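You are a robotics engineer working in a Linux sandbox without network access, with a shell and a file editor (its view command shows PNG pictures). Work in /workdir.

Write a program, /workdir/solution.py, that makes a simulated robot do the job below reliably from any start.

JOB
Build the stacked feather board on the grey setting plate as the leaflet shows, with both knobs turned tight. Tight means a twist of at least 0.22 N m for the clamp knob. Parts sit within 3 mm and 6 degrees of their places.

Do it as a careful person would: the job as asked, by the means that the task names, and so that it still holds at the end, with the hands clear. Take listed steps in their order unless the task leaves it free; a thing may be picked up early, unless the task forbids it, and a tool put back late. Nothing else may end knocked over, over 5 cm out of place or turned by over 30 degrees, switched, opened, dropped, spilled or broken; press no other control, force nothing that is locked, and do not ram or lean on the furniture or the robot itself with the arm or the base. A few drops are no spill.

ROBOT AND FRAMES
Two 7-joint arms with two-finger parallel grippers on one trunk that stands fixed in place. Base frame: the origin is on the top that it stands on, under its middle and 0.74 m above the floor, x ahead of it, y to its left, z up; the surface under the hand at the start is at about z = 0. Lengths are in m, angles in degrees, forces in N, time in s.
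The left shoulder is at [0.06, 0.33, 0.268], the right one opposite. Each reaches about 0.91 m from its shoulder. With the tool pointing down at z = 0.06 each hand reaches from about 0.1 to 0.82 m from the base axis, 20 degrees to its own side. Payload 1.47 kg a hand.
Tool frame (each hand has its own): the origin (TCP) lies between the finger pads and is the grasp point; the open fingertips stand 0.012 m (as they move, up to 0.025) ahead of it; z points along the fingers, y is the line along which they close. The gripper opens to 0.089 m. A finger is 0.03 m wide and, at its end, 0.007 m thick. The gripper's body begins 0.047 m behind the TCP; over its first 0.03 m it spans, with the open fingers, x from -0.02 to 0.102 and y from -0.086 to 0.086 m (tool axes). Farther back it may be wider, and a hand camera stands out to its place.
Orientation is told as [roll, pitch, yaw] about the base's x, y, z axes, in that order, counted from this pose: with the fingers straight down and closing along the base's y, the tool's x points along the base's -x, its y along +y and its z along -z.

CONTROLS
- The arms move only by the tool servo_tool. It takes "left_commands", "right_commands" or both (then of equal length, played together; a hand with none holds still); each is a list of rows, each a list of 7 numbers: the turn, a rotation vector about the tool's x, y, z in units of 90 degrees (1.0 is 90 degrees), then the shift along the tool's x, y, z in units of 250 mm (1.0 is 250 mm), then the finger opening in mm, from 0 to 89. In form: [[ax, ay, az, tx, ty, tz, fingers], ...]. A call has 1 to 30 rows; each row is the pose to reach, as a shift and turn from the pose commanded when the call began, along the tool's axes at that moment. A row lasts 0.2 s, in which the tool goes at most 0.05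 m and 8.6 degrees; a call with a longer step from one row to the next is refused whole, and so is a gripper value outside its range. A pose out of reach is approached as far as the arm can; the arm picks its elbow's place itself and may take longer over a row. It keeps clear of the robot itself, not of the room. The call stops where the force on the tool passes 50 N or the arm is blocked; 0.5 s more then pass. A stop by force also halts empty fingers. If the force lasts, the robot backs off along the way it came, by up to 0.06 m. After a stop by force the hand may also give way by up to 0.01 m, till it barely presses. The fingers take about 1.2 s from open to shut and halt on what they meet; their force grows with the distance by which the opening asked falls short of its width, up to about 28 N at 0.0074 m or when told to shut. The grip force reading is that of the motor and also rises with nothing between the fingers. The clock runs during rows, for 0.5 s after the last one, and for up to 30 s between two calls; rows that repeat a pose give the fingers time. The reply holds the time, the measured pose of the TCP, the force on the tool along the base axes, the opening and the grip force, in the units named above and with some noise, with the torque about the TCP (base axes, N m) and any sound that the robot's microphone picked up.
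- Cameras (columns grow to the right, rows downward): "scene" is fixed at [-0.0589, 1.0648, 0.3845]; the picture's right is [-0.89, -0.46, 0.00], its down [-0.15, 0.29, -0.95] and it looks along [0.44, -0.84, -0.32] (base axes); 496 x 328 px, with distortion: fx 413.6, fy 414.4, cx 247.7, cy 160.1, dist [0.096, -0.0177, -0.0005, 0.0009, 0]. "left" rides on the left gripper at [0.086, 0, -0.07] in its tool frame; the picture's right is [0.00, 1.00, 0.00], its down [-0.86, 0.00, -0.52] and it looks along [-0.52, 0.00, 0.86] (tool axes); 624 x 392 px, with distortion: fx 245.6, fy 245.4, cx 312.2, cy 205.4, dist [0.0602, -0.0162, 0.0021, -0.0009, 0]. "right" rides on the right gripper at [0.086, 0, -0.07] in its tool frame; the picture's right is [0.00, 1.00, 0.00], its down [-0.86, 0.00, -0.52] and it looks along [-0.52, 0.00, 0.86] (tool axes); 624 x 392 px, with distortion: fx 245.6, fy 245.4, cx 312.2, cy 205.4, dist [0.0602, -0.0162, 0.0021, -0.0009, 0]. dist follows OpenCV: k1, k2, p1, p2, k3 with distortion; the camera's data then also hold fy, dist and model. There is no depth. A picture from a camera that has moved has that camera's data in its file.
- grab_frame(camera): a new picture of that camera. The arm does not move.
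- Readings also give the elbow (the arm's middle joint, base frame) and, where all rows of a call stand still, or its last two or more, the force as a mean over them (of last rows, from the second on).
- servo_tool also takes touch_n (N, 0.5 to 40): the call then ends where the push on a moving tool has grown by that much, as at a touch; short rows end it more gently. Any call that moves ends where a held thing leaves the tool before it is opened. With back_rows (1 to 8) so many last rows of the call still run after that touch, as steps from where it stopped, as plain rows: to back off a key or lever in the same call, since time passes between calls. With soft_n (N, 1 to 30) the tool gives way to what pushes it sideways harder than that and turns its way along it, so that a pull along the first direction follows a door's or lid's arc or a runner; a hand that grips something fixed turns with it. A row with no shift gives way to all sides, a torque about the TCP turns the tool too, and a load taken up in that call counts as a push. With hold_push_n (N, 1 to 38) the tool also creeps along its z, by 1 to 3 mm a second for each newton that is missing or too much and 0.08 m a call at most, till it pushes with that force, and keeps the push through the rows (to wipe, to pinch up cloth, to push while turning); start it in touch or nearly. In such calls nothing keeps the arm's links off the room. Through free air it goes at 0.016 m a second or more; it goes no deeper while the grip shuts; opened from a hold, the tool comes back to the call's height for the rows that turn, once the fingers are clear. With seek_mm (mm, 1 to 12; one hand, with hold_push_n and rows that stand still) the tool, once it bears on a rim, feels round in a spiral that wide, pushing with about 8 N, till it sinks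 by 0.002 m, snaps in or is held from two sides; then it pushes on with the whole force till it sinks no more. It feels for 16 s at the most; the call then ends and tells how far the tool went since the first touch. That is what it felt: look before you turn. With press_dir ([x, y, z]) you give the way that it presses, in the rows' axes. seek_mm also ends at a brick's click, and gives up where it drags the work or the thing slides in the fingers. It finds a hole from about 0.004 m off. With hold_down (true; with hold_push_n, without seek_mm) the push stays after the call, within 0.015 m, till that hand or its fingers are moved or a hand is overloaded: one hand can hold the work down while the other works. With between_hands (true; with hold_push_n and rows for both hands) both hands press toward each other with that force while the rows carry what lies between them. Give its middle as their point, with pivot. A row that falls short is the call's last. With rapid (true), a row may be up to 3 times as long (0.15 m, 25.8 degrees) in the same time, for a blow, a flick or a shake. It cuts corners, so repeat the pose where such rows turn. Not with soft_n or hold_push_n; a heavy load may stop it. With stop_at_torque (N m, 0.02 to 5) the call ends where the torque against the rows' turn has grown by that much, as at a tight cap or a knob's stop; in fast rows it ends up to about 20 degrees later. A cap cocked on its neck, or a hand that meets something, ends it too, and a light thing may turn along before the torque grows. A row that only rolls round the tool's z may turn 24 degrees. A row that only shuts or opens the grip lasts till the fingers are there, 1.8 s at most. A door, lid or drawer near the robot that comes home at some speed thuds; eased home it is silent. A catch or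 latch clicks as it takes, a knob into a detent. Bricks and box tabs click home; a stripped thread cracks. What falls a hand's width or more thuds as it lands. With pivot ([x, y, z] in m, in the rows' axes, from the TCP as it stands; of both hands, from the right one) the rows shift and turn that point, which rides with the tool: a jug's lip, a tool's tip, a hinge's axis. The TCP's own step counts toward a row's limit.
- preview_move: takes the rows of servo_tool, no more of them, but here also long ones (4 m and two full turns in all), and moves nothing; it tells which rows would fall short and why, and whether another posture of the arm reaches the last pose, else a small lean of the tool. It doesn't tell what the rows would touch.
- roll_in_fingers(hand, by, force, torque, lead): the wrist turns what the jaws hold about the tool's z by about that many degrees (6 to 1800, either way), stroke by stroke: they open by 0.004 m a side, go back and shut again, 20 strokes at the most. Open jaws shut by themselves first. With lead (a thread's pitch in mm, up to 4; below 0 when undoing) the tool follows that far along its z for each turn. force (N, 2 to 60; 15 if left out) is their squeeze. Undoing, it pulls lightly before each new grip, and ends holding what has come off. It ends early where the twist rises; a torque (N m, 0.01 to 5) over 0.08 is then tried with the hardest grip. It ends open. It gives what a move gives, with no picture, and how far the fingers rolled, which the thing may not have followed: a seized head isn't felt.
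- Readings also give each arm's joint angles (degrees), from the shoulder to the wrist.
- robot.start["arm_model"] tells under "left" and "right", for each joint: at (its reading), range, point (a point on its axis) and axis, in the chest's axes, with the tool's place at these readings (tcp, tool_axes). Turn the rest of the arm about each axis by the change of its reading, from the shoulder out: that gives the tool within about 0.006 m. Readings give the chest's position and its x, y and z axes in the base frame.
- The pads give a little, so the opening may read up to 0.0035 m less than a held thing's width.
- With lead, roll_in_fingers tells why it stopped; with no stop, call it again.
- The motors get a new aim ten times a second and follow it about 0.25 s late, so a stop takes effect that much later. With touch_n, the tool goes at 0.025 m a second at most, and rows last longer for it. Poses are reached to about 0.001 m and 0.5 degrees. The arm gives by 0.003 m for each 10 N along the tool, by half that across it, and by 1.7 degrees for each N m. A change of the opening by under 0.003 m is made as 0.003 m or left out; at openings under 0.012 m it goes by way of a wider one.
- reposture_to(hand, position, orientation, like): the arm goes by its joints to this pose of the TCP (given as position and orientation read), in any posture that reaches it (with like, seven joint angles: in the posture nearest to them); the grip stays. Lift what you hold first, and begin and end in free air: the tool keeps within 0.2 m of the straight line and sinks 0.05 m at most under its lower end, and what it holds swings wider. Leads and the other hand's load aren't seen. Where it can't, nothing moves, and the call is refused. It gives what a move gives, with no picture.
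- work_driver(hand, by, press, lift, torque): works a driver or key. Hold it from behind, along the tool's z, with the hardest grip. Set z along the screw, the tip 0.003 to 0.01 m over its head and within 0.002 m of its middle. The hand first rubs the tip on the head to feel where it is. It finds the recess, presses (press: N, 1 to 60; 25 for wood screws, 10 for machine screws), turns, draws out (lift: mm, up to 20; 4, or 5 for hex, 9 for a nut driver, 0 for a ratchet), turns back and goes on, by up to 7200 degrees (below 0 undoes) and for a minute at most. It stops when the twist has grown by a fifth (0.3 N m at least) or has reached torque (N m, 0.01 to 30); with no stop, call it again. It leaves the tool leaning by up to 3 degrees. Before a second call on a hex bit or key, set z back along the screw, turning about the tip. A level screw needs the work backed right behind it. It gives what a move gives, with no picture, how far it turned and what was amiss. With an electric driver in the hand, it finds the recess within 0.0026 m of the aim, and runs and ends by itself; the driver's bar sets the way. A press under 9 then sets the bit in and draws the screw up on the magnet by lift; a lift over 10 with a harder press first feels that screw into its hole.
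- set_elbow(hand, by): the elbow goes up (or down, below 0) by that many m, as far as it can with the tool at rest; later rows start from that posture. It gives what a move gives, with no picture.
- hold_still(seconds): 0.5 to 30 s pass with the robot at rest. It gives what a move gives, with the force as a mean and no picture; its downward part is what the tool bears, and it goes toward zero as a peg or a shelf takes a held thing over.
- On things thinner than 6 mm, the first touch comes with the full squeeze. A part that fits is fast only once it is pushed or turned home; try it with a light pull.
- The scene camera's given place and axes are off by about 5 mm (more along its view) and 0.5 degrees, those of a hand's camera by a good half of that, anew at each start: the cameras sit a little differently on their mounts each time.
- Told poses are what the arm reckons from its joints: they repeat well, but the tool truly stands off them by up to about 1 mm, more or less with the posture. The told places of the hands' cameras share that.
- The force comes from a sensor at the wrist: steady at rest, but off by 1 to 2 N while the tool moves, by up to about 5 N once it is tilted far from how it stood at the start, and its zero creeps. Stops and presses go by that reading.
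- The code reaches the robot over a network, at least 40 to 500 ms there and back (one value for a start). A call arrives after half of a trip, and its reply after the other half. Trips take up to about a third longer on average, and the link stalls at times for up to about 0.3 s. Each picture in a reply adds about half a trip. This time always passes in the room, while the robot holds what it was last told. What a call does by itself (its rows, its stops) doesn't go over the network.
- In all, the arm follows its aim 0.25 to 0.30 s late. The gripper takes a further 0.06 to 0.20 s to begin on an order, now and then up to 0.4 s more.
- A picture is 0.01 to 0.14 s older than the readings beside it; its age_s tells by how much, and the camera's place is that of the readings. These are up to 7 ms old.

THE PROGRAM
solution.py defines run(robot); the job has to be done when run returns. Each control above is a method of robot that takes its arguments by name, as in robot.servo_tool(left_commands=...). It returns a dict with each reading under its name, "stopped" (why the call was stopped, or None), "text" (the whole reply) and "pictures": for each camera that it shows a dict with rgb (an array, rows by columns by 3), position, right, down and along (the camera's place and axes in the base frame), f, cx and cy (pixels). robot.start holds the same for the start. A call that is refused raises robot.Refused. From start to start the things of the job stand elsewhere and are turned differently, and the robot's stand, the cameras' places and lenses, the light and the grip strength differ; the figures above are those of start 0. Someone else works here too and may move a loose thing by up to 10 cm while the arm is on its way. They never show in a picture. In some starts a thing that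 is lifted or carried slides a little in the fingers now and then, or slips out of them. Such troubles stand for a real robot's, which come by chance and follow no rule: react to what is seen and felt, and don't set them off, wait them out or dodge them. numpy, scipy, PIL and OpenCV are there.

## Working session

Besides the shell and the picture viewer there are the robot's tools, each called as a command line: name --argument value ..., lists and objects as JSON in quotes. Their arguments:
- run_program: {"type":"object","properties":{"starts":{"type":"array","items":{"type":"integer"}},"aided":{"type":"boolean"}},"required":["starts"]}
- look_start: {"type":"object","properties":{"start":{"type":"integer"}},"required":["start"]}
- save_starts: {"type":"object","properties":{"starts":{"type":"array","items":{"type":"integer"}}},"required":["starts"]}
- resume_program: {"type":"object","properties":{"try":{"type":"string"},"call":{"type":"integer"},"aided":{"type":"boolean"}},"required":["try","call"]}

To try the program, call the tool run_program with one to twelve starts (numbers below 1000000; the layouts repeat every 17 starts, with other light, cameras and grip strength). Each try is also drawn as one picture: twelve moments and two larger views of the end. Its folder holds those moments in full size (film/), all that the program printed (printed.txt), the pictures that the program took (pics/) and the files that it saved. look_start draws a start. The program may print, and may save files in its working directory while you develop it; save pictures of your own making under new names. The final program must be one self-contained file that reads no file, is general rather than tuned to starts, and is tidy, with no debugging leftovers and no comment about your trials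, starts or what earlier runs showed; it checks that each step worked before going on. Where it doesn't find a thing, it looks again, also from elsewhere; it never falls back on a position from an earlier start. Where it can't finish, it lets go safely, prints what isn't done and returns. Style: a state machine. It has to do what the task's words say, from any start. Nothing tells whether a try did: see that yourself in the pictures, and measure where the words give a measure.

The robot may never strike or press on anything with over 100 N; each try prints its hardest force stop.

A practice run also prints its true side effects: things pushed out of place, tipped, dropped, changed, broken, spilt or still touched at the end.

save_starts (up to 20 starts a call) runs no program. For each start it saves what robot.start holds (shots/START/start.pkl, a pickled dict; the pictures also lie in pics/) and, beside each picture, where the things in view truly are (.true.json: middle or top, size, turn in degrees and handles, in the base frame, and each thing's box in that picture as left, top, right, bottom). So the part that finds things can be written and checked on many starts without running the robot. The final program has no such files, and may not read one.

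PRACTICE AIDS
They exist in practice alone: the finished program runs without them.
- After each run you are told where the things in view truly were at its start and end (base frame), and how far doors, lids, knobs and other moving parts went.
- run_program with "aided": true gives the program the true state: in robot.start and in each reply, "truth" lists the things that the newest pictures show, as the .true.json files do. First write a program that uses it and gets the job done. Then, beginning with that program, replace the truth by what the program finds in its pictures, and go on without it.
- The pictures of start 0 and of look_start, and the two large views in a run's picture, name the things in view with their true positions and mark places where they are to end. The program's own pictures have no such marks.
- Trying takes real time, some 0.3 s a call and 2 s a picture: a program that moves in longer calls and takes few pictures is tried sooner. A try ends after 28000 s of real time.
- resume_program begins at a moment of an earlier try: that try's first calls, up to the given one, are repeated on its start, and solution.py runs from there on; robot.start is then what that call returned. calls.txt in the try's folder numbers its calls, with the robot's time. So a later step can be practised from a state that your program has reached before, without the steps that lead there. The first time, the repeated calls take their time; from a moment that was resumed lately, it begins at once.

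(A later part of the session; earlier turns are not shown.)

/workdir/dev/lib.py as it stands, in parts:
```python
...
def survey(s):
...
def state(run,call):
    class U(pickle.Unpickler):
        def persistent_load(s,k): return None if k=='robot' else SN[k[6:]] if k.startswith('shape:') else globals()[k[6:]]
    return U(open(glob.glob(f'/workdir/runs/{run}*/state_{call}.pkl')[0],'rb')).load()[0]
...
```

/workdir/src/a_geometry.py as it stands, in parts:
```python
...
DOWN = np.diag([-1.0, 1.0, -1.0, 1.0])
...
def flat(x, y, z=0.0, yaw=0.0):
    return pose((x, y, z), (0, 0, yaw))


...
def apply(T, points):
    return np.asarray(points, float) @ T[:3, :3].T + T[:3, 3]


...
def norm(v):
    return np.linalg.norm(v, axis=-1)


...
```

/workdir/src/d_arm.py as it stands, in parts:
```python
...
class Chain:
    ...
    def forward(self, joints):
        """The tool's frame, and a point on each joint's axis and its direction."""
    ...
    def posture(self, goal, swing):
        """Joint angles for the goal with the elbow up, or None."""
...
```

View /workdir/v/a.png

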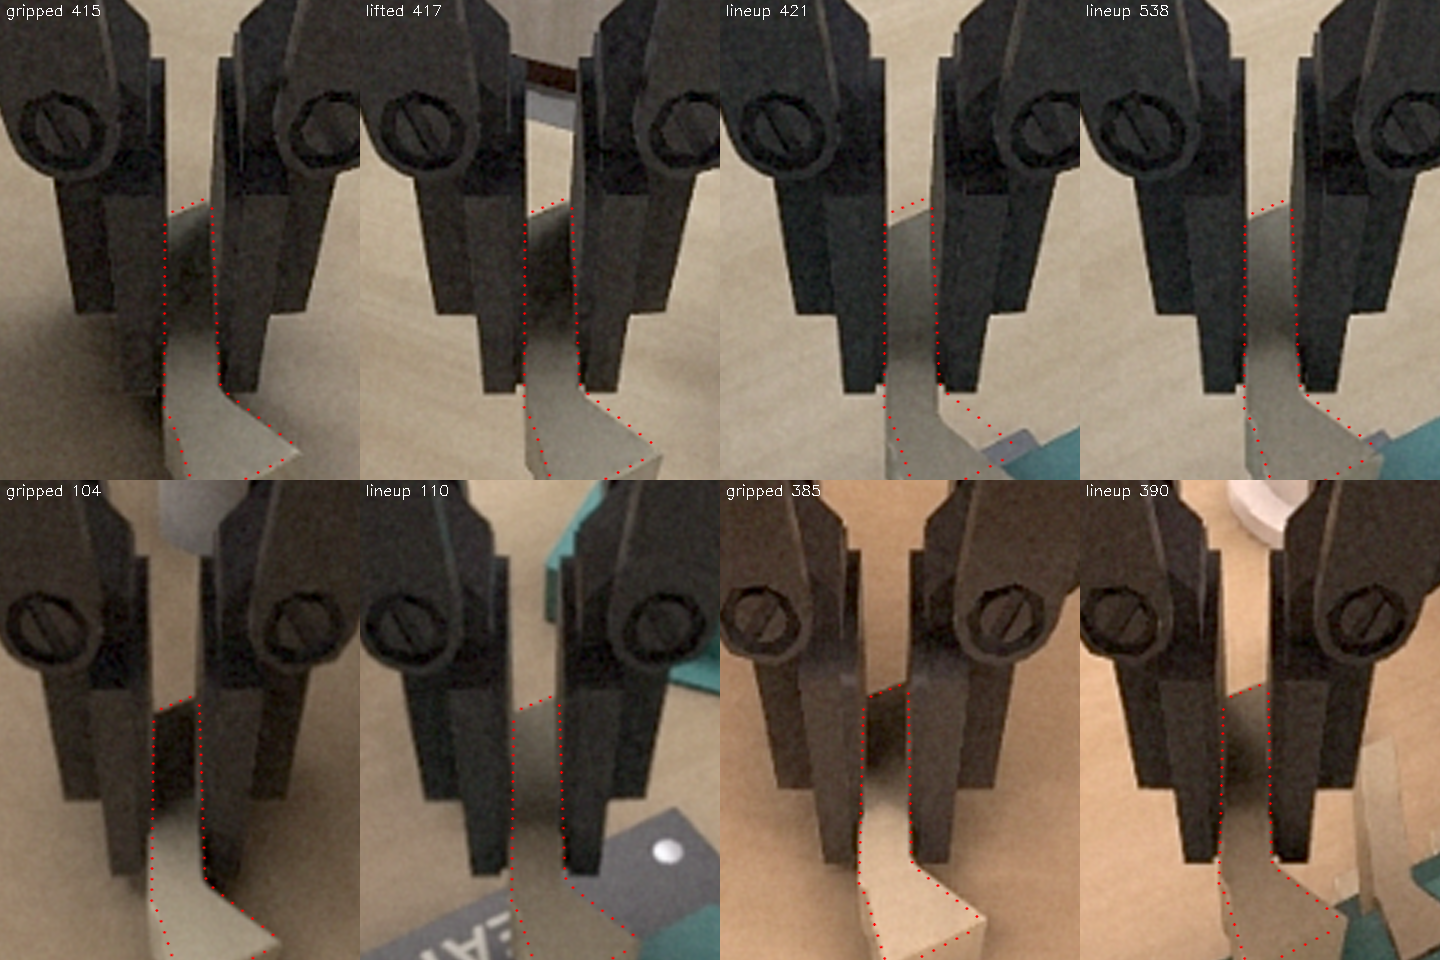

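```bash
cd /workdir/dev; cat > s.py <<'E'
from lib import *
j=state('025_start2',39) if glob.glob('/workdir/runs/025_start2/state_39.pkl') else None
d,arms,_=survey(2); c=arms['left'].chain
for far in (0.16,0.18,0.19,0.2,0.21,0.22,0.24):
  for z in (0.02,0.09,0.17):
    g=flat(0.06+far,0.33,z,180)@DOWN
    print(far,z,[None if (q:=c.posture(g,s)) is None else q[[1,2,3,5]].round().tolist() for s in (0,15,30)],end='  ')
  print()
for q in ([33,-64,-31,165,-25,92,-166],[-7,-71,36,165,29,98,159],[-1,-72,38,166,37,83,67],[-84,-64,30,166,38,102,21],[-13,-71,35,167,43,89,54],[82,-64,-31,165,-23,91,19],[-116,-72,38,166,37,83,-64]):
    T,p,a=c.forward(np.array(q,float)); print(q,T[:3,3],'far %.3f'%norm(apply(T,(0,0,-0.2))[:2]-c.base),'cam %.3f'%norm(apply(T,(0.094,0,-0.086))[:2]-c.base), 'tcp %.3f'%norm(T[:2,3]-c.base))
print([a.chain.axes[6]@a.chain.tool[:3,2] for a in arms.values()])
E
OMP_NUM_THREADS=1 python s.py; cd ..; grep -h -A3 "^   (.*feather\|None feather" runs/025*/log.txt | grep -c gap; grep -n "ell short\|all short" runs/025*/printed.txt | head -3
```

```text
0.16 0.02 [None, None, None]  0.16 0.09 [None, None, None]  0.16 0.17 [[-74.0, 0.0, 174.0, 80.0], [-76.0, 15.0, 173.0, 82.0], [-83.0, 30.0, 172.0, 90.0]]  
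0.18 0.02 [None, None, None]  0.18 0.09 [None, None, None]  0.18 0.17 [[-66.0, 0.0, 172.0, 74.0], [-68.0, 16.0, 171.0, 77.0], [-75.0, 31.0, 170.0, 84.0]]  
0.19 0.02 [None, None, None]  0.19 0.09 [None, None, None]  0.19 0.17 [[-63.0, 0.0, 171.0, 72.0], [-65.0, 17.0, 170.0, 74.0], [-72.0, 32.0, 169.0, 81.0]]  
0.2 0.02 [None, None, None]  0.2 0.09 [None, None, [-56.0, 37.0, 178.0, 58.0]]  0.2 0.17 [[-59.0, 0.0, 169.0, 70.0], [-61.0, 17.0, 169.0, 72.0], [-68.0, 33.0, 168.0, 79.0]]  
0.21 0.02 [None, None, [-34.0, 64.0, 177.0, 35.0]]  0.21 0.09 [[-45.0, 0.0, 178.0, 47.0], [-47.0, 21.0, 177.0, 49.0], [-52.0, 39.0, 176.0, 56.0]]  0.21 0.17 [[-56.0, 0.0, 168.0, 67.0], [-58.0, 18.0, 168.0, 70.0], [-65.0, 33.0, 166.0, 77.0]]  
0.22 0.02 [None, [-22.0, 43.0, 177.0, 24.0], [-33.0, 68.0, 175.0, 35.0]]  0.22 0.09 [[-41.0, 0.0, 176.0, 45.0], [-43.0, 22.0, 175.0, 47.0], [-49.0, 41.0, 174.0, 54.0]]  0.22 0.17 [[-52.0, 0.0, 167.0, 65.0], [-55.0, 18.0, 166.0, 68.0], [-62.0, 34.0, 165.0, 75.0]]  
0.24 0.02 [[-14.0, -0.0, 175.0, 19.0], [-19.0, 52.0, 173.0, 24.0], [-31.0, 74.0, 170.0, 35.0]]  0.24 0.09 [[-35.0, 0.0, 173.0, 42.0], [-37.0, 25.0, 172.0, 45.0], [-44.0, 46.0, 170.0, 51.0]]  0.24 0.17 [[-46.0, 0.0, 164.0, 62.0], [-49.0, 20.0, 164.0, 64.0], [-56.0, 37.0, 162.0, 71.0]]  
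[33, -64, -31, 165, -25, 92, -166] [0.205 0.353 0.169] far 0.197 cam 0.085 tcp 0.147
[-7, -71, 36, 165, 29, 98, 159] [0.16  0.235 0.17 ] far 0.189 cam 0.078 tcp 0.138
[-1, -72, 38, 166, 37, 83, 67] [0.209 0.188 0.173] far 0.203 cam 0.205 tcp 0.206
[-84, -64, 30, 166, 38, 102, 21] [0.212 0.37  0.172] far 0.190 cam 0.210 tcp 0.157
[-13, -71, 35, 167, 43, 89, 54] [0.21  0.196 0.168] far 0.198 cam 0.208 tcp 0.201
[82, -64, -31, 165, -23, 91, 19] [0.165 0.229 0.17 ] far 0.197 cam 0.258 tcp 0.146
[-116, -72, 38, 166, 37, 83, -64] [0.126 0.525 0.173] far 0.203 cam 0.291 tcp 0.206
[np.float64(-0.9999999999999677), np.float64(0.9999999999991702)]
95
```

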